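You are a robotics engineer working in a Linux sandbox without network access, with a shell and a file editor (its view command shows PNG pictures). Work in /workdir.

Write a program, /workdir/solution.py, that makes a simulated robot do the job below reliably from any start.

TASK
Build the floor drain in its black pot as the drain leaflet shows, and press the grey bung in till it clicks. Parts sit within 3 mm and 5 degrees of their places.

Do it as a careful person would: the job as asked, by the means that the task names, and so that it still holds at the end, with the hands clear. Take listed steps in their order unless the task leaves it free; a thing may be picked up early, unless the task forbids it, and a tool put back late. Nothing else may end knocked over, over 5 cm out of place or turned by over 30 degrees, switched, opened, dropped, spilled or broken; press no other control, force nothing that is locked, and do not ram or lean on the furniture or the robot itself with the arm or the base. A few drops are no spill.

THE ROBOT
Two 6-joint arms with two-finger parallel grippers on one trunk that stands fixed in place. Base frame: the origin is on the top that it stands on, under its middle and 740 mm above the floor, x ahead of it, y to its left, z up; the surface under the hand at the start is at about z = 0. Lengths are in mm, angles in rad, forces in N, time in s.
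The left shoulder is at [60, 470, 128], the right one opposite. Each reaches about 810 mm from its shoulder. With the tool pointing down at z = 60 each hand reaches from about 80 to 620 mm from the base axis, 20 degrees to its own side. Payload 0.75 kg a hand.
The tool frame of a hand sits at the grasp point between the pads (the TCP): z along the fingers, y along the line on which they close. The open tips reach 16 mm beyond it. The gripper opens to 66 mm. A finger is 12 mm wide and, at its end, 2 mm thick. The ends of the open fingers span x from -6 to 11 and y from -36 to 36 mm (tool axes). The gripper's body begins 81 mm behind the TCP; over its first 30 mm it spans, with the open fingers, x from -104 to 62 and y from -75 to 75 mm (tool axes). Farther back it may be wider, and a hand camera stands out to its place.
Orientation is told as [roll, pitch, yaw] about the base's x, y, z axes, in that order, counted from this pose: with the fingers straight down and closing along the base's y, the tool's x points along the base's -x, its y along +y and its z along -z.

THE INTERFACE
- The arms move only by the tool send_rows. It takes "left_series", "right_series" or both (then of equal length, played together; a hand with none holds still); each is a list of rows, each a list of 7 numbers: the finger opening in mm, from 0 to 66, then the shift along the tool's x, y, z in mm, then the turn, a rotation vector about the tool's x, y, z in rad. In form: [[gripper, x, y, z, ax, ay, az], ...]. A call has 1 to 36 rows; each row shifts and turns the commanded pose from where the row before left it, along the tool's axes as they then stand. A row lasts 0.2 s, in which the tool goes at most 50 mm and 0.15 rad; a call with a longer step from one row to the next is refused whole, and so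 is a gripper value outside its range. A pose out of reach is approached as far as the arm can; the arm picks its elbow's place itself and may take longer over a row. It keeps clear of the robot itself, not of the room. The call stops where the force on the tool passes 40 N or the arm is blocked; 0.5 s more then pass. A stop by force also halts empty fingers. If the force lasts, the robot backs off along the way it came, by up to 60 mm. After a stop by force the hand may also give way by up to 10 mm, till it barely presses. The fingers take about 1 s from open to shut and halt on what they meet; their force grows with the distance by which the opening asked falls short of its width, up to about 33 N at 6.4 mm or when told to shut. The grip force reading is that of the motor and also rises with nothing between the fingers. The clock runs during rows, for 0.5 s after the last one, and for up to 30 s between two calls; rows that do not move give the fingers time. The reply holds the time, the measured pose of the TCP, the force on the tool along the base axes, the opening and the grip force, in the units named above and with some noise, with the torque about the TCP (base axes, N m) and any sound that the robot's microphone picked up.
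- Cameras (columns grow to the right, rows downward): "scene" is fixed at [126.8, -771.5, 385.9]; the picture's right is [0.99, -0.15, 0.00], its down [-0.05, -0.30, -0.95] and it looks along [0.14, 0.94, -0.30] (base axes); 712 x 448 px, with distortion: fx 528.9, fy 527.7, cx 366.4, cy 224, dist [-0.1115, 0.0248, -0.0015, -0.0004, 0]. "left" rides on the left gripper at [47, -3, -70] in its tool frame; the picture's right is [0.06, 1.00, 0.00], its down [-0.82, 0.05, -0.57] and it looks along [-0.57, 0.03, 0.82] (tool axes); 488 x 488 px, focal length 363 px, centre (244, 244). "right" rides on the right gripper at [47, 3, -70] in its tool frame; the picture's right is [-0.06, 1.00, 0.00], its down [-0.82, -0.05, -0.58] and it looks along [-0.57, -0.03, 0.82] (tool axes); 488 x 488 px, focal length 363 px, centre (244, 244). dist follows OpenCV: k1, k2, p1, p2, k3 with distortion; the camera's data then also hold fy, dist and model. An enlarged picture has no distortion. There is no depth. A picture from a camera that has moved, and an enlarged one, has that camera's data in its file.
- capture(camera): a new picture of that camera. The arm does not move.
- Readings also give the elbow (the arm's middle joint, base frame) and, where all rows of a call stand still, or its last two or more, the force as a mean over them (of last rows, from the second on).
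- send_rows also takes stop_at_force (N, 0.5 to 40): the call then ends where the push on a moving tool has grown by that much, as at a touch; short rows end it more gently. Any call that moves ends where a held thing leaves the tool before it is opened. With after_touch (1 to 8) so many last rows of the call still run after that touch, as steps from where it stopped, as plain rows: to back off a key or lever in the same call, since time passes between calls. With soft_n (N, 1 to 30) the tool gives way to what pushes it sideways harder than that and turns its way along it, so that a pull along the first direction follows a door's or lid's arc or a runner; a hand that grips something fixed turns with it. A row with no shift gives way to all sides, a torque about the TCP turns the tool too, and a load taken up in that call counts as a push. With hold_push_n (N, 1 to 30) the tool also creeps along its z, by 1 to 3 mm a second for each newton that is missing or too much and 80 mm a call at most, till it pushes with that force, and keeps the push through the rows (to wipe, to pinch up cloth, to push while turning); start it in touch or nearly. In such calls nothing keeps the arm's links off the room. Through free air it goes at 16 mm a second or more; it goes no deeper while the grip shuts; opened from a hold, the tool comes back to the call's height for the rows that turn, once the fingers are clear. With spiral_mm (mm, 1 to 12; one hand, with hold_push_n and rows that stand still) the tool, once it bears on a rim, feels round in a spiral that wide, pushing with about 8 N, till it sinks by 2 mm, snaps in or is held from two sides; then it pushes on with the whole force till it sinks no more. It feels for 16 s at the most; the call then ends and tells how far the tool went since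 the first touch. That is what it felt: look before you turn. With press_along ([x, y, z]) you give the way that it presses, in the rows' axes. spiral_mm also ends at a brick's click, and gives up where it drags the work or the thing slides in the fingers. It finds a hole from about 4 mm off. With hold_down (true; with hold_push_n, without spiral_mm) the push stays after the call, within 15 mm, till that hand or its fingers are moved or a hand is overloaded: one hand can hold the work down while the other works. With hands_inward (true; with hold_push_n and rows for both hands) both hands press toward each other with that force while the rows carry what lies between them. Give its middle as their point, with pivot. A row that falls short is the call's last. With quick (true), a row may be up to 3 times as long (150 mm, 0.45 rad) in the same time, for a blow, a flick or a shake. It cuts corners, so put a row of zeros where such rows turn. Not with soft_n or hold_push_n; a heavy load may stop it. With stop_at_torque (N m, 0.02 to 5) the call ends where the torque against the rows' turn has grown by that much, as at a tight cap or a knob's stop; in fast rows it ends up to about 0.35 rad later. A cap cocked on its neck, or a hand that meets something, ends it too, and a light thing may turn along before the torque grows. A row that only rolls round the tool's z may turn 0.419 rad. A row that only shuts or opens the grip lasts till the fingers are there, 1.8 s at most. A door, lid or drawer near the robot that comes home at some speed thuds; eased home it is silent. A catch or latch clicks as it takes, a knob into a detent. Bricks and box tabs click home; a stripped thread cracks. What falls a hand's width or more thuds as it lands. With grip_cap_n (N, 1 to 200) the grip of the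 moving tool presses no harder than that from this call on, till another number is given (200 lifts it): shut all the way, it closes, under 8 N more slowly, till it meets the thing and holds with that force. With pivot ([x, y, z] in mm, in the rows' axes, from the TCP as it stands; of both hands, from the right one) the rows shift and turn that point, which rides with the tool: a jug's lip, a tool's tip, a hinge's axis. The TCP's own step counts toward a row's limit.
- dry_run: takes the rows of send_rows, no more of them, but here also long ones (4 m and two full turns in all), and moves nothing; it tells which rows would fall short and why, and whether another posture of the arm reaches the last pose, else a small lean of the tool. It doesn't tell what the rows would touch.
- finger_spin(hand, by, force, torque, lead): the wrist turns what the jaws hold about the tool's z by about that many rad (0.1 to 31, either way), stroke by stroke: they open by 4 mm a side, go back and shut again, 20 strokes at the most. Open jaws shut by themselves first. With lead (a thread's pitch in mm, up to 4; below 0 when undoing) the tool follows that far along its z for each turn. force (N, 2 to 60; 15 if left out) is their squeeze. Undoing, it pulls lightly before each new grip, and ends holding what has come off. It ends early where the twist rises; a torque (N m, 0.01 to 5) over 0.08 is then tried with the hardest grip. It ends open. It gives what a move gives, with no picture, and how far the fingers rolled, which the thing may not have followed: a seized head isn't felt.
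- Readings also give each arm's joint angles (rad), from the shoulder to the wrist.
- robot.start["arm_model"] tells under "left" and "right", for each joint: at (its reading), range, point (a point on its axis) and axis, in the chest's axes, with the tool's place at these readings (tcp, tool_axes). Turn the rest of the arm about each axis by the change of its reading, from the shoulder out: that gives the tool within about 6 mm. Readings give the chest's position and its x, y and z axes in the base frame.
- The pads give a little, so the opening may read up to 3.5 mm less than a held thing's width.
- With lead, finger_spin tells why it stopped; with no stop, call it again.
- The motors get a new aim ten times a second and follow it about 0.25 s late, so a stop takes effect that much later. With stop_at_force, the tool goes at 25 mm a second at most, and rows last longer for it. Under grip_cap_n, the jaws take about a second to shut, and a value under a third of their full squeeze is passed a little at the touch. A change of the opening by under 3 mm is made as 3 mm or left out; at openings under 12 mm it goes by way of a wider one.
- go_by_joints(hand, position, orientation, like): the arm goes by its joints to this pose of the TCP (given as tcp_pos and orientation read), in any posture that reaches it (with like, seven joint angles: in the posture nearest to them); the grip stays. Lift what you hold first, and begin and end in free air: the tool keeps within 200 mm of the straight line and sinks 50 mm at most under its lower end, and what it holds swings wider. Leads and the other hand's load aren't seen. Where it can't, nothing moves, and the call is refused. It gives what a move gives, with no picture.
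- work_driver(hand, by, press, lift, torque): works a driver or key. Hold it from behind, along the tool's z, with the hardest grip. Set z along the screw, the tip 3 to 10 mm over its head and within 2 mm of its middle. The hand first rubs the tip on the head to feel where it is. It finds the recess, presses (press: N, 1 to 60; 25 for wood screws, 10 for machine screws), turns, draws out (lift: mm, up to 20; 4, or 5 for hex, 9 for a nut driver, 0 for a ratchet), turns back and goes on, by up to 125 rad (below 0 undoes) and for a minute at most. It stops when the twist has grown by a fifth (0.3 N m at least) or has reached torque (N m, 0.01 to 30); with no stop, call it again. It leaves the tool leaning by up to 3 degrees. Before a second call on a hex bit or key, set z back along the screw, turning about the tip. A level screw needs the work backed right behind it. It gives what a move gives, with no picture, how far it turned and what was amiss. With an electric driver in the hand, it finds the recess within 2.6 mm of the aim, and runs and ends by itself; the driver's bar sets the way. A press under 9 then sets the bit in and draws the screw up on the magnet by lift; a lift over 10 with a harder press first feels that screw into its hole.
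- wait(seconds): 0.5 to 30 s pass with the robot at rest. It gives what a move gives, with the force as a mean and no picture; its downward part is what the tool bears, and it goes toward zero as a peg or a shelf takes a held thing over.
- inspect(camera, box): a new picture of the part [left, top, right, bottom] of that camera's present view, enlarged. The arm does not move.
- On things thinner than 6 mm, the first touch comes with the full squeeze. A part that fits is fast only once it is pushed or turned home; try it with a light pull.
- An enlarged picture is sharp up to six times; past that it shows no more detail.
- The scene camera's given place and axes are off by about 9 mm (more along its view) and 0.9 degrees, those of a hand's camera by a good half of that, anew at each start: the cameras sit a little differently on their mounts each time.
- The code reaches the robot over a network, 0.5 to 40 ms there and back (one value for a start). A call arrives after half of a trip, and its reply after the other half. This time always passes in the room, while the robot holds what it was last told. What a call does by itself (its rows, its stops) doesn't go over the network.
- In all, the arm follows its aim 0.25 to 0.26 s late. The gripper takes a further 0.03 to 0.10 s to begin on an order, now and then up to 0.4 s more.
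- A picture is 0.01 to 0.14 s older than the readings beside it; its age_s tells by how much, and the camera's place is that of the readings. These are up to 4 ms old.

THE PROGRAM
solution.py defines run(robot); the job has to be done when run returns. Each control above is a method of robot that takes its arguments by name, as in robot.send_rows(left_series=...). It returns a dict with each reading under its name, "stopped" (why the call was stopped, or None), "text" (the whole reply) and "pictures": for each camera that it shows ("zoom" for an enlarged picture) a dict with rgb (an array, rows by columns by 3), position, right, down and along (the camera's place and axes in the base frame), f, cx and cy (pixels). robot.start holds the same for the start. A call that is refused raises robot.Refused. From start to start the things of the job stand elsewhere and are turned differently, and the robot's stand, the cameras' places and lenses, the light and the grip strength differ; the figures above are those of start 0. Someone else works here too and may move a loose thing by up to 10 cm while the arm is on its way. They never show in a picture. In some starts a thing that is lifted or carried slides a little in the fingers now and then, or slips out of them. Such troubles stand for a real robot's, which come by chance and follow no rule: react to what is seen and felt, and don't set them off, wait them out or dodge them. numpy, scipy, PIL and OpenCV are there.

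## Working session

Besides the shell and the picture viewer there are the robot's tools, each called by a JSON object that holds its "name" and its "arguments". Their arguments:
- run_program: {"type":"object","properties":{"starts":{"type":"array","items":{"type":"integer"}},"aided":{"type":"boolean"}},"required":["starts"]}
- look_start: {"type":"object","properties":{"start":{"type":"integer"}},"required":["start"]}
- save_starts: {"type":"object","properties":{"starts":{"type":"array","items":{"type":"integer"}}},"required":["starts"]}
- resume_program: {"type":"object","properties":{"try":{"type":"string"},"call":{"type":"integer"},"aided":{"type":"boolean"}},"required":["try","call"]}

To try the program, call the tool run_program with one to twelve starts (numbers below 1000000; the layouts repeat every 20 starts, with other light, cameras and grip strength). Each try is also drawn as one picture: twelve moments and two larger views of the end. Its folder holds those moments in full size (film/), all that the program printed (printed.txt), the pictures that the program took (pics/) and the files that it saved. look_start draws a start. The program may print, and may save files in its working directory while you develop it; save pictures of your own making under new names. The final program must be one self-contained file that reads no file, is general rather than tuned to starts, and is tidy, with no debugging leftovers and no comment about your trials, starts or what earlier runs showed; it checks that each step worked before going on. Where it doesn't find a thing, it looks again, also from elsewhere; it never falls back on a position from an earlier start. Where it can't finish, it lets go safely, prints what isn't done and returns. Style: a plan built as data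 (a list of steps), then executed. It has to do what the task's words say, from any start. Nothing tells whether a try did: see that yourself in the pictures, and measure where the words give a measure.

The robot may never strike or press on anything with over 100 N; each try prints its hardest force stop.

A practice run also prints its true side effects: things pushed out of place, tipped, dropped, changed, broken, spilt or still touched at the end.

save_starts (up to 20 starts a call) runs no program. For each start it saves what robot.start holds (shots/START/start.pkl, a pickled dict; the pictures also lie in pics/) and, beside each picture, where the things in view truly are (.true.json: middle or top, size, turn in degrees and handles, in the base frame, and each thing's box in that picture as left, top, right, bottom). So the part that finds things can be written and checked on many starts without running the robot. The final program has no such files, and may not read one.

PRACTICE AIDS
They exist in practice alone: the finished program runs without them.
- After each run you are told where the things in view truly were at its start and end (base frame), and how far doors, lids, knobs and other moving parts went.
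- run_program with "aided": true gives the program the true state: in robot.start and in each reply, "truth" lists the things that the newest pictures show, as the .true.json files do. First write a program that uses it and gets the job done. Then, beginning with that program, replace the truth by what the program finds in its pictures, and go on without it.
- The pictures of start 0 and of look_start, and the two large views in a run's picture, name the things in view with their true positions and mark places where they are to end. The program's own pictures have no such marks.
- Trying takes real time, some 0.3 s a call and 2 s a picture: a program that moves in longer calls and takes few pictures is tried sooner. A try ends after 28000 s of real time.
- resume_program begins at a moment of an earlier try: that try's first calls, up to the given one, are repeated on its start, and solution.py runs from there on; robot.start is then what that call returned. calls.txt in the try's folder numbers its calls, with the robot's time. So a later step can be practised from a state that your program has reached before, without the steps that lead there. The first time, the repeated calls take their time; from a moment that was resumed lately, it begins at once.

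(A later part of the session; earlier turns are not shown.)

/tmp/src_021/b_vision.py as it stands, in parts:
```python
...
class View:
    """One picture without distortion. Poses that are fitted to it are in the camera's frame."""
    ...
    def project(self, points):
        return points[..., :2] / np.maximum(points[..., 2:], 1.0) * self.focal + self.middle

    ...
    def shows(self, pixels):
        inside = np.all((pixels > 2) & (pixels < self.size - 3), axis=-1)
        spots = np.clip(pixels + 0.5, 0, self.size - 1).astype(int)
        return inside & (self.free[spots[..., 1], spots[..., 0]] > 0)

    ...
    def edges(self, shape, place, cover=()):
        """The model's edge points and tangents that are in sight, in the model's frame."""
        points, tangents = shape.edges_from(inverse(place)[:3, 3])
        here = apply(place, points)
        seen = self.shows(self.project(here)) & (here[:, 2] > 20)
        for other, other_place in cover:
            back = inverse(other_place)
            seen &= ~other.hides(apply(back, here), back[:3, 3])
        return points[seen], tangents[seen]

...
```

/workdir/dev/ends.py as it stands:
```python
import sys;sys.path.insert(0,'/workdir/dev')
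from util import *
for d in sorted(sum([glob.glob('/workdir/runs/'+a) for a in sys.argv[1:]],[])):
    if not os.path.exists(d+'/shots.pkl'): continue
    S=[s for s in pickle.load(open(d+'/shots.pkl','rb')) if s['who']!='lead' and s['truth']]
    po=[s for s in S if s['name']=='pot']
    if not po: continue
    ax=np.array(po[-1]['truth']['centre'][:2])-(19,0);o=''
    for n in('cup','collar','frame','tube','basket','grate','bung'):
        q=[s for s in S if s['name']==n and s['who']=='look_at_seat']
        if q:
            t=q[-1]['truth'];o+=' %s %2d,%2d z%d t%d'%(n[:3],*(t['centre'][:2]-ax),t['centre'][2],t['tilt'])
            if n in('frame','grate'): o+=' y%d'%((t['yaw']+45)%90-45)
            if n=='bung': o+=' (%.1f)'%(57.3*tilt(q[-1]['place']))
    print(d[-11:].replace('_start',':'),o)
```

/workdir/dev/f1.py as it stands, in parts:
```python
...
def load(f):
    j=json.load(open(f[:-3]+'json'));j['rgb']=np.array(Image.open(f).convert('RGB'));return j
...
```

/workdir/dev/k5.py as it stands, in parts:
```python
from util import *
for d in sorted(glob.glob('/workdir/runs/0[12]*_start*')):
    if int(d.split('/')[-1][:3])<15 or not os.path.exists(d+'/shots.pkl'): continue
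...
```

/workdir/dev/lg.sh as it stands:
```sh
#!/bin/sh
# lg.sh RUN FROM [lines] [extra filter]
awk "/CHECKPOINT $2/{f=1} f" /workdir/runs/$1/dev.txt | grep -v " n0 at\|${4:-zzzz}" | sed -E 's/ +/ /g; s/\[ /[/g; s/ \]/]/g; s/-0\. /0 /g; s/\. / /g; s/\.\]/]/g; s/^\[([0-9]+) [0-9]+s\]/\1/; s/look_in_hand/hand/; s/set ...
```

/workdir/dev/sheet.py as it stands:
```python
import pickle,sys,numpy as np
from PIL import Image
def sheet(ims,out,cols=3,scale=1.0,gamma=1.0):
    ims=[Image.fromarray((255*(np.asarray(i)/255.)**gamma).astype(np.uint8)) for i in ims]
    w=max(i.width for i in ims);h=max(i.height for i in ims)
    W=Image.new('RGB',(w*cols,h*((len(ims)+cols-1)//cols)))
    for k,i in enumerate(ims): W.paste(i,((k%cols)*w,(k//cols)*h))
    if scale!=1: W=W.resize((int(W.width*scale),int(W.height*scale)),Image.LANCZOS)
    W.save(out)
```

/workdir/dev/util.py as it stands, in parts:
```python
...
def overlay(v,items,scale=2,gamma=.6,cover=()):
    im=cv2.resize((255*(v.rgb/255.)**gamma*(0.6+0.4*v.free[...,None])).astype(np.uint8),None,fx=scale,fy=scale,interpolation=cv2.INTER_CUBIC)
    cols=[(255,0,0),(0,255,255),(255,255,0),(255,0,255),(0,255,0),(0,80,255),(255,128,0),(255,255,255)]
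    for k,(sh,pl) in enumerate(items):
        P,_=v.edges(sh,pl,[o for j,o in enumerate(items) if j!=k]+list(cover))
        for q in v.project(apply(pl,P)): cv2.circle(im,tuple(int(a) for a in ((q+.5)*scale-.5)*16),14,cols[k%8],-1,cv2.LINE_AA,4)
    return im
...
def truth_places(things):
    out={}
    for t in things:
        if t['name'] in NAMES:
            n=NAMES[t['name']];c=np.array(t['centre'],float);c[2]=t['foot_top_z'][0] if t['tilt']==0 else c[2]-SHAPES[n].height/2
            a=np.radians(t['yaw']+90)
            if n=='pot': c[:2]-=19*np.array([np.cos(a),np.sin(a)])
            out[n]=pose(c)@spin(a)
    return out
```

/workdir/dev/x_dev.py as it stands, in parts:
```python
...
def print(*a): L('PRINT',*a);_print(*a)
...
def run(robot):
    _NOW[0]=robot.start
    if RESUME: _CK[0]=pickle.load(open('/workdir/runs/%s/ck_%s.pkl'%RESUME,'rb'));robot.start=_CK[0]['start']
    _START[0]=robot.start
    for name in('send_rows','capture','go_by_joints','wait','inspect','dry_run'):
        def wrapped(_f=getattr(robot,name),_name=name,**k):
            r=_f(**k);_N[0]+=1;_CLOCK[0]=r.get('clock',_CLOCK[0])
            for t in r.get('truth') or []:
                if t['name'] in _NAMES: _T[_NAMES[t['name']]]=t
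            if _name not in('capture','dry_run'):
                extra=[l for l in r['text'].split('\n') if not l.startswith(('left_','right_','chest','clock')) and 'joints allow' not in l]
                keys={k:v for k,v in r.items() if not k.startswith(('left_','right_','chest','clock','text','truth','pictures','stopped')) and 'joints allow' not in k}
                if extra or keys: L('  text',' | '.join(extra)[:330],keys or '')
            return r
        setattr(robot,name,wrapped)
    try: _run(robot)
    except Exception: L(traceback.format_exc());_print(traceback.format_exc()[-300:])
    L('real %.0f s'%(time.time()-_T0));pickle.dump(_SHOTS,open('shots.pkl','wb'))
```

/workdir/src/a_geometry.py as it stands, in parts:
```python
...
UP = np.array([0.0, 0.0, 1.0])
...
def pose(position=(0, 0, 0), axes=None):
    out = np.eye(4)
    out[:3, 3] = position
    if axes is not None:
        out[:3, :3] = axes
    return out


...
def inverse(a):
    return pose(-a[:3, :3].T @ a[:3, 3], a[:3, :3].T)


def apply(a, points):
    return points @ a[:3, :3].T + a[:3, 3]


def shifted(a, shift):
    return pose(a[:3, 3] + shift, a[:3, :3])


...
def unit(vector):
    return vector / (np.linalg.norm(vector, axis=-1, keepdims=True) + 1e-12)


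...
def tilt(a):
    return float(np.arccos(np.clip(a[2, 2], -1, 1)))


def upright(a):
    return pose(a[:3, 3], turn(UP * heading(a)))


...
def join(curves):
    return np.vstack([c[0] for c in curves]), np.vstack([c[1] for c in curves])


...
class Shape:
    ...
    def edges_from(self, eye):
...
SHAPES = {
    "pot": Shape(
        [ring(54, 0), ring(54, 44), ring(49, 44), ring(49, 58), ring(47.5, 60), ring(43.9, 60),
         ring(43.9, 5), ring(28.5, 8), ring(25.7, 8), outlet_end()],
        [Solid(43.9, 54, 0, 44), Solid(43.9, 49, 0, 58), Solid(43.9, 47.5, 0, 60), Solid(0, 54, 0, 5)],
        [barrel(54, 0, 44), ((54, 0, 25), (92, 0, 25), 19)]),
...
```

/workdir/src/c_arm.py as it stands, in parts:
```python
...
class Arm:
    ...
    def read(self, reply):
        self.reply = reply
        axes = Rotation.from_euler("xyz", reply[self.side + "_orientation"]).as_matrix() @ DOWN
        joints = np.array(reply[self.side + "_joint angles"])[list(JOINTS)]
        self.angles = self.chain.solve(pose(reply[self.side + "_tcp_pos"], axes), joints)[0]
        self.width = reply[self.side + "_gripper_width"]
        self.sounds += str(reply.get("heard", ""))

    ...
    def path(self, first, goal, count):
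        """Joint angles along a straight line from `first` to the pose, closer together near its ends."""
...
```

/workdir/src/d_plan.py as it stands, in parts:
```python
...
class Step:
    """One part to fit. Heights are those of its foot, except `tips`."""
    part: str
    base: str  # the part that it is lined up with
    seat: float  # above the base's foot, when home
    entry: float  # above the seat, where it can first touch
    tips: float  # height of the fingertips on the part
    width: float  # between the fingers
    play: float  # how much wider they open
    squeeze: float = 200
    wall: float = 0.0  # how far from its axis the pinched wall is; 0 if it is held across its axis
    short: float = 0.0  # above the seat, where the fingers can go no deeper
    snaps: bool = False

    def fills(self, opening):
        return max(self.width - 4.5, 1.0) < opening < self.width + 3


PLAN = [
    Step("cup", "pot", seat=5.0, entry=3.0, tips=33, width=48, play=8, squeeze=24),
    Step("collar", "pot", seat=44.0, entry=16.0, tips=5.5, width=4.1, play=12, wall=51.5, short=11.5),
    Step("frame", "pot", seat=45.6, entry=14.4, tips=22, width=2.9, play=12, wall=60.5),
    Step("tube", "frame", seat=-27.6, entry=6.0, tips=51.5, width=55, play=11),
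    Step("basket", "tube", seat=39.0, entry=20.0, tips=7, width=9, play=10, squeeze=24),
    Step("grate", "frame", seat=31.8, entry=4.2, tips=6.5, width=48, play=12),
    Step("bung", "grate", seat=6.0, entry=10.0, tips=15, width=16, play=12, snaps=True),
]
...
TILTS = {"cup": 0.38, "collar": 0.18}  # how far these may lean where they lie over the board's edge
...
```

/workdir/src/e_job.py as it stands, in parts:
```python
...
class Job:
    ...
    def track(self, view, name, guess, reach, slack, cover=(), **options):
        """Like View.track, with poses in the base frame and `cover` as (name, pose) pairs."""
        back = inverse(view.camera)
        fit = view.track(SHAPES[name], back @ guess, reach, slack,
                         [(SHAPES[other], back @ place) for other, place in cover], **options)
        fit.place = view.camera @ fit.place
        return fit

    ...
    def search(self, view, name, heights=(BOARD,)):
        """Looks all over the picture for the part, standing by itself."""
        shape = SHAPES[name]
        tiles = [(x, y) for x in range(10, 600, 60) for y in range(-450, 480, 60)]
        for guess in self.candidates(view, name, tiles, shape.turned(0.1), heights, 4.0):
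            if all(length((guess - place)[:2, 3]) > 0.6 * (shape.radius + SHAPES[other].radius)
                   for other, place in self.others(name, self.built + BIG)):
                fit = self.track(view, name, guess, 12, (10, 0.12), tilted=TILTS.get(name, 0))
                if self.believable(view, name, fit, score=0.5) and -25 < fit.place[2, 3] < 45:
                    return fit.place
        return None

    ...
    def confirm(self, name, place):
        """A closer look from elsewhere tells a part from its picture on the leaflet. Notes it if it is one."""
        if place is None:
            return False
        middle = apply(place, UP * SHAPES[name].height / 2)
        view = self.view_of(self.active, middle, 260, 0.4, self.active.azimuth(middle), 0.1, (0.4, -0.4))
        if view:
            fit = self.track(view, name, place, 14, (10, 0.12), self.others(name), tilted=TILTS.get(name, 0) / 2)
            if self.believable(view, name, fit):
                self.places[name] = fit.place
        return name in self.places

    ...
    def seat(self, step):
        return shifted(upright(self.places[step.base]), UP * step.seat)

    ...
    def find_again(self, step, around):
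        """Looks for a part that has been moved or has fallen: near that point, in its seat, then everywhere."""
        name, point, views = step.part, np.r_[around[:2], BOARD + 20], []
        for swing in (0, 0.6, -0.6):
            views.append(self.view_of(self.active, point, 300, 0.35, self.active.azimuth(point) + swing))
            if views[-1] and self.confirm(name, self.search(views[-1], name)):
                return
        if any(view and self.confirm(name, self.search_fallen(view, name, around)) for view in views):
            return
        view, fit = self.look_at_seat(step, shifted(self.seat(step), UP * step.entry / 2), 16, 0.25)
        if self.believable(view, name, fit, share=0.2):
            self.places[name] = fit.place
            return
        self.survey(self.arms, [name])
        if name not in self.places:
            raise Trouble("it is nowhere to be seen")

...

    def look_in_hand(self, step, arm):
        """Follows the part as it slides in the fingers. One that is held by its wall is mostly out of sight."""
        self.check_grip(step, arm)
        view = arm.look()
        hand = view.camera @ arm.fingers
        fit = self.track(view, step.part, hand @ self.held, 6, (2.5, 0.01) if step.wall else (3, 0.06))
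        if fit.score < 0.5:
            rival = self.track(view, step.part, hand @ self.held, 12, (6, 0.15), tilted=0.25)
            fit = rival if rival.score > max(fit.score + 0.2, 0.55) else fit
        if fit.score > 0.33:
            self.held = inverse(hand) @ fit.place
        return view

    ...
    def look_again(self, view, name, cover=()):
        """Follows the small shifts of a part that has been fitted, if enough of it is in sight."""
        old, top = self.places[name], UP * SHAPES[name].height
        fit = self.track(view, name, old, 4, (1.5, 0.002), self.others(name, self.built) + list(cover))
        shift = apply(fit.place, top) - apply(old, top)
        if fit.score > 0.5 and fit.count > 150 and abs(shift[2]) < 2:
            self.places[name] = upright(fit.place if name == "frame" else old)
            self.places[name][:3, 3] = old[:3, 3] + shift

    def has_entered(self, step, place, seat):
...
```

```bash
cd /workdir/dev; cat show.py; cat > k6.py <<'E'
from util import *
S=[s for s in pickle.load(open('/workdir/runs/024_start41/shots.pkl','rb')) if s['who']=='confirm' and s['n']>300][:4]
ims=[]
for s in S:
    v=View(s['pic']);ims.append(overlay(v,[(SHAPES[s['name']],inverse(s['camera'])@s['place'])],1.3,.8))
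sheet(ims,'/workdir/v/a.jpg',cols=2)
E
python k6.py
```

```text
"""show.py RUN n[:name] ... -> v/a.jpg with overlays"""
from util import *
S=pickle.load(open('/workdir/runs/%s/shots.pkl'%sys.argv[1],'rb'));ims=[]
for a in sys.argv[2:]:
    n,_,name=a.partition(':')
    ss=[s for s in S if s['who']!='lead' and s['n']==int(n) and (not name or s['name']==name)]
    v=View(ss[0]['pic']);v.free=np.unpackbits(ss[0]['free'])[:v.free.size].reshape(v.free.shape);b=inverse(ss[0]['camera'])
    im=cv2.resize((255*(v.rgb/255.)**.7*(0.6+0.4*v.free[...,None])).astype(np.uint8),None,fx=1.4,fy=1.4,interpolation=cv2.INTER_CUBIC)
    for k,s in enumerate(ss):
        P,_=v.edges(SHAPES[s['name']],b@s['place'],[(SHAPES[c],b@p) for c,p in s['cover']]);col=[(255,0,0),(0,255,255),(255,255,0),(255,0,255),(0,255,0),(0,80,255),(255,128,0),(255,255,255)][k%8]
        for q in v.project(apply(b@s['place'],P)): cv2.circle(im,tuple(int(a) for a in ((q+.5)*1.4-.5)*16),12,col,-1,cv2.LINE_AA,4)
        cv2.putText(im,'%d %s %s %.2f'%(s['n'],s['who'],s['name'],s['score']),(5,20+20*k),0,.6,col,2)
    ims.append(im)
sheet(ims,'/workdir/v/a.jpg',cols=min(len(ims),2 if len(ims)==4 else 3))
```

View /workdir/v/a.jpg

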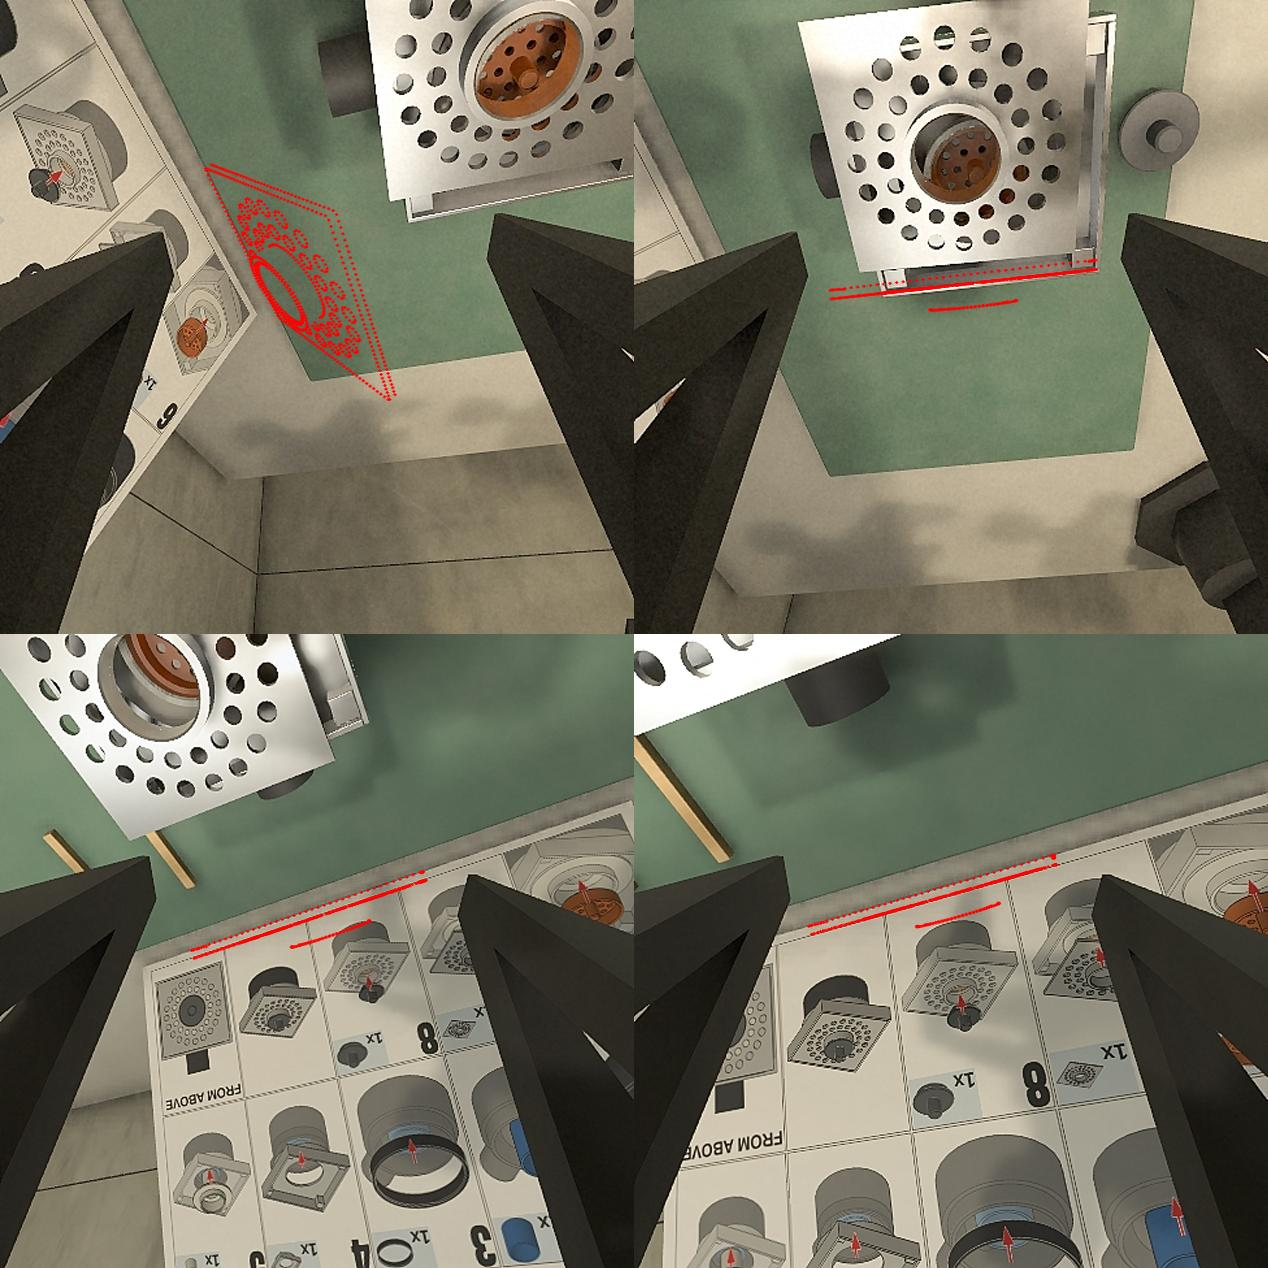

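```bash
cd /workdir/dev; cat > k7.py <<'E'
from util import *
TZ={'cup':15,'collar':54,'frame':55.6,'tube':28,'basket':67,'grate':87.4,'bung':93.4}
rows={k:[] for k in TZ};F=[]
for d in sorted(glob.glob('/workdir/runs/0[12]*_start*')):
    if int(d.split('/')[-1][:3]) not in(17,19,21,23,24) or not os.path.exists(d+'/ck_grate.pkl'): continue
    S=[s for s in pickle.load(open(d+'/shots.pkl','rb')) if s['who']!='lead' and s.get('truth')]
    P={k:pickle.load(open(d+'/ck_%s.pkl'%k,'rb'))['places'] for k in('tube','basket','grate')}
    pz=P['grate']['pot'][2,3]-10
    o='%s pot %.1f frame '%(d[-11:].replace('_start',':'),pz)+' '.join('%.1f'%(P[k]['frame'][2,3]-55.6) for k in P)
    for n in TZ:
        ok=[s for s in S if s['name']==n and s['truth']['tilt']==0 and abs(s['truth']['foot_top_z'][0]-TZ[n])<1.1 and s['count' if 'count' in s else 'score']>0.4]
        h=[s['place'][2,3]-TZ[n] for s in ok if s['who']=='look_in_hand'];c=[s['place'][2,3]-TZ[n] for s in ok if s['who']=='look_at_seat']
        rows[n].append((h[0] if h else np.nan,c[-1] if c else np.nan,pz,P['grate']['frame'][2,3]-55.6))
        if n in('cup','grate'): o+=' | %s hand %.1f check %.1f'%(n,*rows[n][-1][:2])
    if max(np.nan_to_num(np.abs(rows['grate'][-1])))>1.4: print(o)
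for n,r in rows.items():
    r=np.array(r);f=lambda a:'%5.1f±%.1f [%.1f %.1f]'%(np.nanmean(a),np.nanstd(a),np.nanmin(a),np.nanmax(a)) if np.isfinite(a).any() else '-'
    print('%-6s n%d'%(n,np.isfinite(r[:,0]).sum()),'hand-pot',f(r[:,0]-r[:,2]),'hand-frame',f(r[:,0]-r[:,3]),'check-pot',f(r[:,1]-r[:,2]),'check-frame',f(r[:,1]-r[:,3]))
E
python k7.py 2>&1 | grep -v Warn; cd ..; grep -h "look_again frame\|look_at_seat frame" runs/024_start44/dev.txt | head -4 | cut -c1-190
```

```text
017:14 pot 0.7 frame -0.5 -2.1 -2.5 | cup hand nan check -0.2 | grate hand nan check nan
017:18 pot 0.6 frame 0.4 0.2 0.3 | cup hand 1.1 check 0.9 | grate hand 1.6 check 0.9
017:27 pot 1.0 frame 0.1 0.2 0.5 | cup hand 1.0 check 0.6 | grate hand 1.8 check 0.9
019:17 pot 0.5 frame -0.0 0.6 0.4 | cup hand nan check 0.5 | grate hand 1.7 check 0.9
019:28 pot 0.8 frame 0.2 1.4 1.4 | cup hand nan check 0.4 | grate hand 2.2 check 1.8
019:30 pot 0.8 frame 0.2 0.4 0.4 | cup hand 1.0 check 0.6 | grate hand 1.9 check 0.6
019:43 pot -0.0 frame -0.8 -0.8 -0.8 | cup hand -0.1 check -0.3 | grate hand 1.4 check 0.7
021:20 pot 1.2 frame 0.6 0.5 0.6 | cup hand 1.4 check 0.8 | grate hand 2.0 check 1.2
021:22 pot 1.3 frame 0.6 0.6 0.6 | cup hand 1.2 check 1.1 | grate hand 1.6 check 1.1
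023:33 pot 1.9 frame 0.2 0.2 0.2 | cup hand 0.8 check 0.7 | grate hand nan check nan
023:37 pot 1.2 frame 0.7 0.1 0.5 | cup hand 1.6 check 1.1 | grate hand 1.8 check 1.0
024:38 pot 1.6 frame 0.4 0.4 0.4 | cup hand 1.3 check 0.9 | grate hand 1.6 check 0.9
024:40 pot 0.5 frame 0.7 1.0 0.6 | cup hand 1.5 check 1.0 | grate hand 1.8 check 1.2
024:42 pot 1.5 frame 0.5 0.5 0.5 | cup hand nan check 1.7 | grate hand 1.6 check 2.0
024:44 pot 0.3 frame -0.2 -0.2 -1.8 | cup hand 0.7 check 0.1 | grate hand 1.6 check nan
024:49 pot 1.2 frame 0.3 -0.5 0.2 | cup hand 1.2 check 0.3 | grate hand 1.5 check 1.0
cup    n31 hand-pot   0.1±0.4 [-1.0 1.0] hand-frame   0.9±0.5 [-0.1 2.4] check-pot  -0.3±0.4 [-1.2 0.5] check-frame   0.5±0.6 [-1.1 2.2]
collar n12 hand-pot  -0.3±0.7 [-1.5 0.5] hand-frame   0.7±1.2 [-1.0 3.7] check-pot  -1.4±0.6 [-2.8 -0.1] check-frame  -0.6±0.6 [-1.9 1.1]
frame  n0 hand-pot - hand-frame - check-pot  -0.8±0.5 [-1.7 0.3] check-frame   0.0±0.6 [-1.2 2.0]
tube   n29 hand-pot  -0.3±0.6 [-1.4 1.6] hand-frame   0.6±0.7 [-0.4 2.5] check-pot  -0.8±0.5 [-2.3 0.3] check-frame   0.0±0.6 [-0.7 2.1]
basket n21 hand-pot   0.6±3.7 [-2.3 11.2] hand-frame   1.6±3.8 [-0.7 12.5] check-pot  -1.6±0.6 [-3.0 -0.0] check-frame  -0.8±0.7 [-2.0 1.1]
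grate  n32 hand-pot   0.5±0.6 [-0.8 1.4] hand-frame   1.2±0.5 [0.4 3.4] check-pot   0.0±0.5 [-0.9 1.0] check-frame   0.6±0.4 [-0.1 1.5]
bung   n12 hand-pot  -0.1±0.5 [-1.1 0.6] hand-frame   0.8±0.3 [0.2 1.3] check-pot  -0.1±0.9 [-1.6 1.5] check-frame   0.6±0.7 [-0.4 2.3]
[203 320s]   see look_at_seat frame 0.73 n550 at [312.7  49.8  55.4] tilt 0.4 yaw 0.2 moved [-0.8  1.2 -0.4  0.4  0.1  0.4] T[310, 51, 74] f56.0 y-179.0 t0
[223 353s]   see look_again frame 0.51 n144 at [312.5  50.2  55.3] tilt 0.4 yaw 0.2 moved [-0.2  0.4 -0.1  0.   0.  -0. ] T[310, 51, 74] f56.0 y-179.0 t0
[238 372s]   see look_again frame 0.49 n358 at [313.2  49.1  55.3] tilt 0.3 yaw 0.3 moved [ 0.5 -0.6 -0.1 -0.  -0.   0.1] T[310, 51, 74] f56.0 y-179.0 t0
[281 440s]   see look_again frame 0.52 n383 at [312.6  49.7  53.8] tilt 0.4 yaw 0.3 moved [-0.1 -0.1 -1.6  0.  -0.   0.1] T[310, 51, 74] f56.0 y-179.0 t0
```

```bash
cd /workdir/dev; sed -e "s/pz=P\['grate'\]\['pot'\]\[2,3\]-10/pz=pickle.load(open(d+'\/ck_cup.pkl','rb'))['places']['pot'][2,3]-10;F.append((pz,P['grate']['pot'][2,3]-10))/" -e "s/    if max(np.nan.*/    pass/" k7.py > k8.py; echo "F=np.array(F);print(F.mean(0),F.std(0),F.min(0),F.max(0))" >> k8.py; python k8.py 2>&1 | grep -v Warn | sed -E 's/hand-frame[^c]*check-pot/check-pot/; s/check-frame.*//'; cd ..; sh dev/lg.sh 024_start38 cup 22 'cand\|settle'
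```

```text
cup    n31 hand-pot   1.0±0.3 [0.5 1.7] check-pot   0.6±0.3 [0.1 1.4] 
collar n12 hand-pot   0.6±0.5 [-0.5 1.7] check-pot  -0.4±0.2 [-1.0 -0.0] 
frame  n0 hand-pot - check-pot   0.2±0.2 [-0.3 0.7] 
tube   n29 hand-pot   0.7±0.4 [-0.0 1.8] check-pot   0.1±0.3 [-0.5 0.8] 
basket n21 hand-pot   1.7±3.7 [-0.6 12.7] check-pot  -0.7±0.3 [-1.1 1.0] 
grate  n32 hand-pot   1.4±0.4 [0.8 2.3] check-pot   0.9±0.3 [0.2 1.9] 
bung   n12 hand-pot   1.1±0.2 [0.7 1.5] check-pot   0.9±0.6 [-0.3 2.0] 
[-0.23  0.7 ] [0.42 0.53] [-1.07 -0.46] [0.65 1.85]
96 CHECKPOINT cup real 272
99 STEP cup left lean 0.00
102 see pick cup 0.48 n254 at [101.4 180.8 1.4] tilt 16.7 yaw -1.5 moved [-11.5 -3.3 -9.9 3.2 11.4 -3.6] T[117, 193, 29] f-2.0 y97.0 t22
102 PRINT The cup: it is no longer where it was seen.
108 see confirm cup 0.62 n255 at [113 184.2 10.5] tilt 20.9 yaw 1.7 moved [4.7 -1.3 6.2 -7 -6.2 0.8] T[117, 193, 29] f-2.0 y97.0 t22
110 STEP cup left lean 0.00
113 see pick cup 0.49 n254 at [107.6 174.5 7.6] tilt 23.4 yaw -0.3 moved [-5.4 -9.7 -3 -4 5.2 -2.4] T[117, 193, 29] f-2.0 y97.0 t22
113 PRINT The cup: it is no longer where it was seen.
119 see confirm cup 0.62 n255 at [113 184.3 10.4] tilt 20.9 yaw 1.7 moved [4.5 -1.1 6.9 -6.8 -5.9 0.8] T[117, 193, 29] f-2.0 y97.0 t22
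121 STEP cup left lean 0.00
124 see pick cup 0.48 n254 at [107.1 181.1 25.1] tilt 25.1 yaw -0.2 moved [-5.9 -3.2 14.7 -5.6 4.5 -2.4] T[117, 193, 29] f-2.0 y97.0 t22
124 PRINT The cup: it is no longer where it was seen.
130 see confirm cup 0.62 n254 at [114 185.3 9.2] tilt 17.5 yaw 2.3 moved [5.9 -0.1 5.2 -1.9 -8 1.9] T[117, 193, 29] f-2.0 y97.0 t22
132 STEP cup left lean 0.00
135 see pick cup 0.84 n243 at [123.2 195.3 8.2] tilt 21.4 yaw 4.0 moved [9.2 9.9 -1.1 12.4 -10.5 5] T[117, 193, 29] f-2.0 y97.0 t22
138 see pick cup 0.82 n246 at [122.7 195 9.8] tilt 21.5 yaw 4.0 moved [-0.5 -0.3 1.7 0.5 -0.1 0.2] T[117, 193, 29] f-2.0 y97.0 t22
139 fing (56,) w 56.0 moved [0.4 0.2 -0.3 0 -0.2 0.1] F [0.2, -1.1, 3.1]
145 move left [104.4 192 55.3] [0.6 -0.8 -0.4 -0.1 0.1 0.2] F [-0.9, -0.3, 2.4]
146 fing (0, 24) w 46.7 moved [0.9 0.4 -0.5 0 -0.3 -0] F [-1.6, 2.1, 6.1]
148 see hand cup 0.77 n202 at [122.7 194.8 56.2] tilt 19.9 yaw 4.1 moved [0.2 -0.2 0.2 0.8 1.3 0.3] T[118, 192, 76] f45.0 y97.0 t20
152 see hand cup 0.71 n202 at [254 55.3 32.2] tilt 0.5 yaw 39.5 moved [-0.2 0.2 0.3 0.1 0.1 -0] T[258, 52, 53] f31.0 y133.0 t0
152 see look_again pot 0.64 n357 at [256.3 52.9 10.7] tilt 0.2 yaw -0.3 moved [0.1 0.3 1.1 0.2 0.1 -0] T[279, 50, 40] f10.0 y-90.0 t0
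```

```bash
cd /workdir; python - <<'E'
def sub(p,*pairs):
    s=open(p).read()
    for a,b in pairs:
        assert a in s,(p,a)
        s=s.replace(a,b)
    open(p,'w').write(s)
sub('src/d_plan.py',
 ("    seat: float  # above the base's foot, when home","    seat: float  # above the pot's foot, when home"),
 ("seat=5.0,","seat=5.6,"),("seat=-27.6","seat=18.0"),("seat=39.0","seat=56.8"),("seat=31.8","seat=78.2"),("seat=6.0","seat=84.2"))
sub('src/e_job.py',
 ("        return shifted(upright(self.places[step.base]), UP * step.seat)","        base = upright(self.places[step.base])\n        return shifted(base, UP * (self.places[\"pot\"][2, 3] + step.seat - base[2, 3]))"),
 ("            self.places[name][:3, 3] = old[:3, 3] + shift\n","            self.places[name][:3, 3] = old[:3, 3] + shift * (1, 1, 0)\n"))
sub('src/b_vision.py',
 ("""        points, tangents = shape.edges_from(inverse(place)[:3, 3])
        here = apply(place, points)
        seen = self.shows(self.project(here)) & (here[:, 2] > 20)
""","""        eye = inverse(place)[:3, 3]
        points, tangents = shape.edges_from(eye)
        here = apply(place, points)
        edge_on = abs(unit(eye)[2]) + shape.height / shape.radius / 2 < 0.4  # then a flat part matches any line
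        seen = self.shows(self.project(here)) & (here[:, 2] > 20) & (not edge_on)
"""))
E
cd dev; cat > k9.py <<'E'
from util import *
def vw(s):
    v=View(s['pic']);v.free=np.unpackbits(s['free'])[:v.free.size].reshape(v.free.shape);v.camera=s['camera'];return v
def tr(s,v,guess,reach,slack,**o): return Job.track(None,v,s['name'],guess,reach,slack,s['cover'],**o)
def up(name,g):
    m=UP*SHAPES[name].height/2;return pose(apply(g,m)-m)
for d in sorted(glob.glob('/workdir/runs/0[12]*_start*')):
    if int(d.split('/')[-1][:3]) not in(17,19,21,23,24) or not os.path.exists(d+'/shots.pkl'): continue
    for s in pickle.load(open(d+'/shots.pkl','rb')):
        if s['who'] in('confirm','pick') and s['name'] in TILTS and s['reach']>8 and s['truth'] and (s['truth']['tilt']>3 or 0.3<s['score']<0.66):
            v=vw(s);n=s['name'];T=TILTS[n];o='%s %3d %-7s %-6s t%2d was %.2f'%(d[-11:].replace('_start',':'),s['n'],s['who'],n,s['truth']['tilt'],s['score'])
            for g,k,sl in((s['guess'],1,.12),(up(n,s['guess']),1,.2),(s['place'],.5,.2),(s['place'],1,.3)):
                t=time.process_time();f=tr(s,v,g,16,(10,sl),tilted=T*k);o+=' | %.2f t%2.0f'%(f.score,57.3*tilt(f.place))
            print(o)
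E
python k9.py
```

```text
017:15  51 confirm collar t 9 was 0.69 | 0.69 t 9 | 0.68 t 9 | 0.69 t 9 | 0.66 t10
017:15  94 pick    collar t 9 was 0.84 | 0.85 t 9 | 0.73 t 9 | 0.81 t 9 | 0.68 t 9
017:18  51 confirm cup    t22 was 0.87 | 0.88 t21 | 0.64 t23 | 0.88 t21 | 0.88 t21
017:18  59 pick    cup    t22 was 0.92 | 0.93 t21 | 0.89 t21 | 0.89 t21 | 0.93 t21
017:19  51 confirm collar t 8 was 0.77 | 0.78 t 8 | 0.78 t 8 | 0.78 t 8 | 0.77 t 8
017:19  85 pick    collar t 8 was 0.90 | 0.90 t 8 | 0.87 t 8 | 0.83 t 8 | 0.60 t 8
017:27  53 confirm collar t 8 was 0.65 | 0.64 t 8 | 0.64 t 8 | 0.64 t 8 | 0.64 t 8
017:27  96 pick    collar t 8 was 0.80 | 0.80 t 8 | 0.60 t 7 | 0.70 t 8 | 0.62 t 6
017:30  47 confirm cup    t23 was 0.90 | 0.91 t23 | 0.91 t23 | 0.91 t23 | 0.91 t23
017:30  53 confirm collar t 9 was 0.79 | 0.80 t 9 | 0.79 t 9 | 0.79 t 9 | 0.77 t 9
017:30  59 pick    cup    t23 was 0.92 | 0.92 t23 | 0.81 t23 | 0.86 t23 | 0.77 t23
017:31  45 confirm cup    t18 was 0.66 | 0.66 t27 | 0.80 t18 | 0.69 t27 | 0.66 t25
017:31  47 confirm collar t 0 was 0.62 | 0.62 t 1 | 0.61 t 1 | 0.60 t 2 | 0.56 t 6
017:31  69 pick    cup    t18 was 0.87 | 0.90 t18 | 0.90 t18 | 0.90 t18 | 0.86 t18
017:31 154 pick    collar t 8 was 0.61 | 0.62 t 5 | 0.63 t 5 | 0.61 t11 | 0.79 t 8
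019:19  74 confirm collar t 8 was 0.88 | 0.88 t 8 | 0.87 t 8 | 0.88 t 8 | 0.86 t 8
019:19 132 pick    collar t 8 was 0.88 | 0.89 t 8 | 0.71 t 9 | 0.70 t 9 | 0.61 t 5
019:28  77 confirm collar t11 was 0.77 | 0.77 t11 | 0.73 t11 | 0.77 t11 | 0.75 t11
019:28 126 pick    collar t11 was 0.86 | 0.86 t11 | 0.61 t12 | 0.76 t11 | 0.59 t10
019:30  74 confirm collar t 9 was 0.88 | 0.87 t 9 | 0.87 t 9 | 0.75 t 9 | 0.71 t 8
019:30 118 confirm cup    t23 was 0.92 | 0.92 t23 | 0.63 t21 | 0.92 t23 | 0.92 t23
019:30 126 pick    cup    t23 was 0.89 | 0.86 t22 | 0.91 t22 | 0.92 t22 | 0.91 t22
019:30 156 pick    collar t 9 was 0.87 | 0.87 t 9 | 0.55 t 5 | 0.74 t 9 | 0.85 t 9
021:26  71 confirm collar t 0 was 0.64 | 0.64 t 1 | 0.58 t 1 | 0.62 t 1 | 0.58 t 2
023:32  77 confirm collar t 0 was 0.64 | 0.64 t 1 | 0.61 t 1 | 0.57 t 2 | 0.57 t 2
023:35  74 confirm collar t 9 was 0.76 | 0.76 t10 | 0.74 t10 | 0.73 t10 | 0.68 t 9
023:35 141 pick    collar t 9 was 0.85 | 0.85 t 9 | 0.81 t 9 | 0.68 t 9 | 0.56 t 9
024:38  71 confirm cup    t22 was 0.62 | 0.88 t21 | 0.88 t21 | 0.62 t17 | 0.62 t22
024:38  74 confirm collar t 0 was 0.64 | 0.64 t 1 | 0.60 t 1 | 0.62 t 1 | 0.59 t 2
024:38 102 pick    cup    t22 was 0.48 | 0.84 t21 | 0.85 t21 | 0.46 t20 | 0.85 t21
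024:38 108 confirm cup    t22 was 0.62 | 0.87 t21 | 0.60 t22 | 0.62 t21 | 0.62 t21
024:38 113 pick    cup    t22 was 0.49 | 0.85 t21 | 0.85 t21 | 0.42 t33 | 0.81 t21
024:38 119 confirm cup    t22 was 0.62 | 0.87 t21 | 0.60 t21 | 0.62 t21 | 0.62 t21
024:38 124 pick    cup    t22 was 0.48 | 0.85 t21 | 0.84 t21 | 0.48 t22 | 0.49 t26
024:38 130 confirm cup    t22 was 0.62 | 0.86 t21 | 0.87 t21 | 0.62 t18 | 0.62 t18
024:38 135 pick    cup    t22 was 0.84 | 0.85 t21 | 0.84 t21 | 0.85 t21 | 0.85 t21
024:39  74 confirm collar t 8 was 0.77 | 0.77 t 9 | 0.76 t 9 | 0.75 t 9 | 0.75 t 9
024:39 138 pick    collar t 8 was 0.86 | 0.86 t 8 | 0.66 t 8 | 0.86 t 8 | 0.66 t 9
024:47  77 confirm collar t 8 was 0.59 | 0.59 t 9 | 0.58 t 9 | 0.59 t 9 | 0.56 t 9
024:47 142 pick    collar t 8 was 0.72 | 0.73 t 8 | 0.58 t 5 | 0.70 t 8 | 0.55 t 6
024:48  71 confirm collar t11 was 0.83 | 0.83 t11 | 0.82 t11 | 0.83 t11 | 0.67 t11
024:48 135 pick    collar t11 was 0.87 | 0.87 t11 | 0.64 t10 | 0.76 t11 | 0.57 t 9
```

```bash
cd /workdir; python - <<'E'
def sub(p,*pairs):
    s=open(p).read()
    for a,b in pairs:
        assert a in s,(p,a)
        s=s.replace(a,b)
    open(p,'w').write(s)
sub('src/e_job.py',("tilted=TILTS.get(name, 0) / 2)","tilted=TILTS.get(name, 0))"))
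E
sh dev/lg.sh 024_start44 grate 400 'cand\|settle' | grep -B14 -A3 "passed its limit" | head -20; python dev/stats.py '024*' '021*'
```

```text
353 see hand grate 0.76 n529 at [313.1 51.1 90.8] tilt 1.6 yaw 0.8 moved [0 0.1 0.1 0.1 0 0.2] T[310, 53, 98] f88.0 y-90.0 t2
353 entered False entry 4.2 [-0.1 -0.1 5.3 1.6 0.1 0.6]
354 rub (array([0.1, 0.1]), 3.0) w 47.6 moved [0.8 0.5 0.2 0.1 -0.3 0] F [1.4, 3.3, 8.0]
355 see hand grate 0.76 n525 at [314.1 51.8 91] tilt 1.7 yaw 1.0 moved [0 0 0 -0.1 0 0.2] T[311, 54, 98] f88.0 y-89.0 t2
355 PRINT The grate: it does not go in.
361 move right [417.5 -96.3 40.7] [1 1.9 1.7 0 -0.1 -0] F [2.1, 2.4, -0.8]
362 fing (60,) w 59.6 moved [-0.1 -0.1 -0.2 0 0 0] F [-1.1, 0.4, 0.6]
363 move right [418.4 -94.5 126.2] [1 -0.7 3.9 0.1 -0.2 -0.3] F [-0.6, -1.5, -4.5]
364 fing (66.0,) w 65.6 moved [0.2 0.1 2.1 0.1 -0.2 0.1] F [0.8, 0.9, -2.6]
366 STEP grate right lean 0.15
369 see pick grate 0.68 n882 at [418.5 -95.7 18.4] tilt 0.4 yaw 0.2 moved [0.7 1.2 0.1 -0.3 0.2 -0.2] T[416, -93, 26] f18.0 y-90.0 t0
372 see pick grate 0.72 n670 at [418.4 -95.4 18.3] tilt 0.4 yaw 0.3 moved [-0.1 0.4 -0.1 -0.1 -0.1 0.1] T[416, -93, 26] f18.0 y-90.0 t0
373 fing (60,) w 59.6 moved [-0.4 0 -1 0 0.2 -0.1] F [-0.2, -0.4, 1.6]
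376 move right [418.4 -94.5 41.8] [0.8 0.5 1.1 0 -0.2 0] F [2.9, 1.2, 2.2]
377 text stops so far: 1, the hardest at 40 N | stopped in row 4 (right hand): the force on the tool passed its limit at 40 N (the readings are from after the s
377 fing (0, 200) w 47.3 moved [1.5 -0.9 -1.7 0.1 -0.2 -0.1] F [-0.9, 0.0, 0.4]
377 PRINT The grate: stopped in row 4 (right hand): the force on the tool passed its limit at 40 N (the readings are from after the stop); the commanded pose is
378 text stops so far: 1, the hardest at 40 N {'stops so far': '1, the hardest at 40 N'}
379 text stops so far: 1, the hardest at 40 N {'stops so far': '1, the hardest at 40 N'}
379 fing (60,) w 60.3 moved [0 0 0.1 0 0 -0] F [0.7, 0.0, 0.2]
pot [[ 0.69  0.71  0.75  0.72  0.72  0.74  0.67  0.67  0.65  0.6   0.72  0.69  0.75  0.67  0.64  0.68  0.76  0.66  0.72  0.7 ]
 [ 0.73  0.78  0.79  0.77  0.77  0.78  0.74  0.77  0.72  0.68  0.78  0.74  0.79  0.75  0.74  0.76  0.79  0.74  0.79  0.77]
 [14.   14.   14.   14.   14.   14.   14.   14.   14.   13.   14.   14.   14.   14.   14.   14.   14.   14.   14.   14.  ]]
confirm grate 0.08/0.77 tube 0.71/0.76 cup 0.62/0.86 collar 0.59/0.74 frame 0.35/0.73 bung 0.26/0.66 basket 0.74/0.85
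pick cup 0.16/0.82 collar 0.69/0.79 frame 0.11/0.76 tube 0.70/0.82 basket 0.73/0.83 grate 0.21/0.75 bung 0.08/0.69
look_in_hand cup 0.57/0.73 collar 0.46/0.64 frame 0.65/0.77 tube 0.66/0.79 basket 0.34/0.61 grate 0.70/0.77 bung 0.44/0.67
look_at_seat cup 0.62/0.74 collar 0.64/0.73 frame 0.13/0.71 tube 0.70/0.79 basket 0.68/0.80 grate 0.66/0.76 bung 0.65/0.75
cup     xy max 1.3 z -0.5..0.5 tilt 0.3  rubs [13  7  3  1]
collar  xy max 1.3 z -2.8..-0.1 tilt 0.8  rubs [18  2]
frame   xy max 2.6 z -1.6..0.2 tilt 0.7 yaw 1.1 rubs [17  7  0  1]
tube    xy max 2.1 z -0.4..0.5 tilt 0.4  rubs [6 5 4 5 2]
basket  xy max 2.6 z -1.7..-0.2 tilt 1.0  rubs [3 5 5 4 2]
grate   xy max 2.2 z -0.1..1.5 tilt 0.8 yaw 0.9 rubs [4 2 7 1 3 2 0 0 1 1 0 0 0 0 0 6]
bung    xy max 2.1 z -1.9..-0.2 tilt 1.8  rubs [8 4 6]
```

```bash
cd /workdir; python dev/ends.py '024*' | cut -c1-200 | sed -E 's/ t0//g'; grep -h "look_again\|look_at_seat\|HOME\|STEP" runs/024_start38/dev.txt | grep -v " n0 at" | sed -E 's/ +/ /g; s/\[ /[/g; s/ \]/]/g; s/-0\. /0 /g; s/\. / /g; s/\.\]/]/g; s/^\[([0-9]+) [0-9]+s\]/\1/; s/ tilt.*moved/ mv/' | cut -c1-130 | tail -n +5; cd dev; python - <<'E'
from util import *
for d in sorted(glob.glob('/workdir/runs/024*')):
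    a=[pickle.load(open(d+'/ck_%s.pkl'%k,'rb'))['places']['pot'][:2,3] for k in('cup','collar','frame','tube')]
    S=[s for s in pickle.load(open(d+'/shots.pkl','rb')) if s['who']!='lead' and s.get('truth') and s['name']=='pot']
    t=np.array(S[0]['truth']['centre'][:2])-(19,0);print(d[-2:],*[np.round(x-t,1) for x in a])
E
```

```text
024:32  cup  0, 0 z38 col  0, 0 z62 fra -1, 0 z74 y-1 tub -2, 1 z57 bas -1,-1 z76 gra  0, 1 z96 y0 bun  1, 0 z109 (0.4)
024:38  cup  1, 0 z38 col  0, 0 z62 fra -1, 1 z74 y0 tub  1, 3 z57 bas -1, 2 z76 gra -1, 1 z96 y0 bun -1, 3 z109 t1 (1.8)
024:39  cup  0, 1 z38 col  0, 1 z62 fra -1, 2 z74 y0 tub  2, 2 z57 bas  0, 1 z76 gra  0, 0 z96 y1 bun  0, 2 z109 (0.3)
024:40  cup  0, 0 z38 col  1, 0 z62 fra -1, 0 z74 y0 tub  1, 1 z57 bas  0, 0 z76 gra  1, 1 z96 y0 bun  1, 0 z109 t1 (0.3)
024:41  cup  0, 0 z38 col  0, 0 z62 fra -1, 1 z74 y0 tub  0, 2 z57 bas  0, 1 z76
024:42  cup  0, 0 z38 col  0, 1 z62 fra -1, 1 z74 y2 tub -1, 1 z57 bas -1, 0 z76 gra -1, 0 z96 y1 bun -2, 0 z109 (0.1)
024:44  cup  0, 1 z38 col  0, 0 z62 fra  0, 1 z74 y1 tub  1, 1 z57 bas  0, 1 z76
024:45  cup  0, 1 z38 col  0, 0 z62 fra  0, 1 z74 y1 tub  0, 1 z57 bas  0, 0 z76 gra  0, 2 z96 y2 bun  0, 1 z109 (0.5)
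024:46  cup  0, 0 z38 col  0, 0 z62 fra -1, 1 z74 y1 tub  0, 1 z57 bas  0, 1 z76 gra -1, 1 z96 y0 bun  0, 0 z109 (0.2)
024:47  cup -1, 0 z38 col  0, 1 z62 fra  0, 0 z74 y0 tub  1, 0 z57 bas -1, 1 z76 gra -1, 0 z96 y0 bun  0, 0 z109 (0.3)
024:48  cup  0, 1 z38 col  0, 0 z62 fra  1, 0 z74 y1 tub  1,-1 z57 bas  0,-1 z76 gra  0, 0 z96 y1 bun -1, 0 z109 (0.5)
024:49  cup  1, 0 z38 col  0, 0 z62 fra  0, 1 z74 y0 tub  0, 0 z57 bas  0, 0 z76 gra  0, 0 z96 y0 bun  0, 0 z109 t1 (0.7)
152 see look_again pot 0.64 n357 at [256.3 52.9 10.7] mv [0.1 0.3 1.1 0.2 0.1 -0] T[279, 50, 40] f10.0 y-90.0 t0
167 see look_at_seat cup 0.73 n245 at [256.9 53.2 15.9] mv [0.6 0.4 0.1 0 -0.2 0] T[261, 50, 38] f15.0 y134.0 t0
167 HOME cup True [0.6 0.4 0.1] tilt 0.2 yaw 40.0
169 STEP collar left lean 0.00
186 see look_again pot 0.54 n240 at [256 53.7 11.6] mv [-0.4 0.9 0.9 0 0 -0] T[279, 50, 40] f10.0 y-90.0 t0
200 see look_at_seat collar 0.73 n358 at [256.7 52.6 53.3] mv [0.7 -1.1 -2.3 0.2 0.2 0] T[260, 50, 62] f54.0 y-123.0 t0
200 HOME collar True [0.7 -1.1 -2.3] tilt 0.2 yaw -20.0
202 STEP frame left lean 0.00
220 STEP frame left lean 0.00
240 see look_again pot 0.65 n47 at [256.4 53.6 12.3] mv [0.5 0 0.7 0 0 0] T[279, 50, 40] f10.0 y-90.0 t0
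253 see look_at_seat frame 0.62 n556 at [255.5 54.8 56] mv [-0.5 1.1 -1.2 0.4 0.4 -0.3] T[259, 51, 74] f56.0 y-90.0 t0
253 HOME frame True [-0.5 1.1 -1.2] tilt 0.5 yaw -0.3
256 STEP tube right lean 0.15
273 see look_again frame 0.43 n155 at [253.9 55.5 55.6] mv [-1.6 0.7 -0.4 0 0 -0] T[259, 51, 74] f56.0 y-90.0 t0
294 see look_at_seat tube 0.73 n497 at [256.1 54.6 28.3] mv [0.6 -0.2 -0.1 0 0.1 -0] T[261, 53, 57] f28.0 y-87.0 t0
294 see look_again frame 0.35 n408 at [255.5 55.1 55.7] mv [0 0.3 -0.3 0 0 0.1] T[260, 52, 74] f56.0 y-89.0 t0
294 HOME tube True [0.6 -0.2 -0.1] tilt 0.1 yaw -0.0
296 STEP basket right lean 0.00
313 see look_again tube 0.68 n254 at [256.4 54.6 28.9] mv [0.4 0 0.6 -0.1 0 0] T[261, 53, 57] f28.0 y-87.0 t0
338 see look_at_seat basket 0.71 n185 at [255.4 54.1 66.2] mv [-1 -0.6 -1.7 -0.2 0 -0] T[259, 52, 76] f67.0 y-90.0 t0
338 see look_again frame 0.36 n429 at [255.1 55 53.7] mv [-0.4 0.1 -2.3 0 0 0.1] T[260, 52, 74] f56.0 y-89.0 t0
338 HOME basket True [-1 -0.6 -1.7] tilt 0.2 yaw 0.0
340 STEP grate right lean 0.00
378 see look_at_seat grate 0.66 n815 at [254.8 53.7 88.3] mv [-0.7 -1.1 0.5 -0.8 0.1 0.7] T[259, 51, 96] f88.0 y-90.0 t0
378 HOME grate True [-0.7 -1.1 0.5] tilt 0.8 yaw 0.7
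380 STEP bung right lean 0.00
400 see look_again grate 0.70 n418 at [255.5 53.6 89.1] mv [0.7 -0.1 0.8 0 -0.1 -0.1] T[259, 51, 96] f88.0 y-90.0 t0
423 see look_at_seat bung 0.65 n217 at [254.7 54.7 94.8] mv [-0.8 1.1 -0.2 -1.4 1.1 0] T[259, 53, 109] f94.0 y145.0 t1
423 HOME bung True [-0.8 1.1 -0.2] tilt 1.8 yaw 10.0
32 [0.  0.3] [-0.1  0.3] [-0.1  0.3] [-0.1  0.3]
38 [-3.9  2.7] [-3.7  2.8] [-4.   3.7] [-4.   3.7]
39 [-4.3  1.1] [-4.1  0.8] [-4.2  1.5] [-4.2  1.5]
40 [ 7.4 -1.7] [ 7.8 -1.5] [ 7.6 -0.9] [ 7.6 -0.9]
41 [0.6 0.7] [0.8 0.6] [0.4 1. ] [0.4 1. ]
42 [-0.3 -3.8] [-0.1 -4.2] [-0.5 -3.8] [-0.5 -3.8]
44 [ 2.6 -1.5] [ 3.1 -1.3] [ 3.5 -1.4] [ 3.5 -1.4]
45 [-2.1 -0.1] [-1.8  0.1] [-2.1  0.2] [-2.1  0.2]
46 [-0.8  0.1] [-0.6  0.3] [-0.6  0.7] [-0.6  0.7]
47 [-0.5 -1.9] [-0.3 -1.6] [-0.6 -1.4] [-0.6 -1.4]
48 [-8.6  1.1] [-9.2  1.2] [-9.5  0.1] [-9.5  0.1]
49 [ 0.2 -0.7] [ 0.6 -0.6] [ 0.2 -0.8] [ 0.2 -0.8]
```

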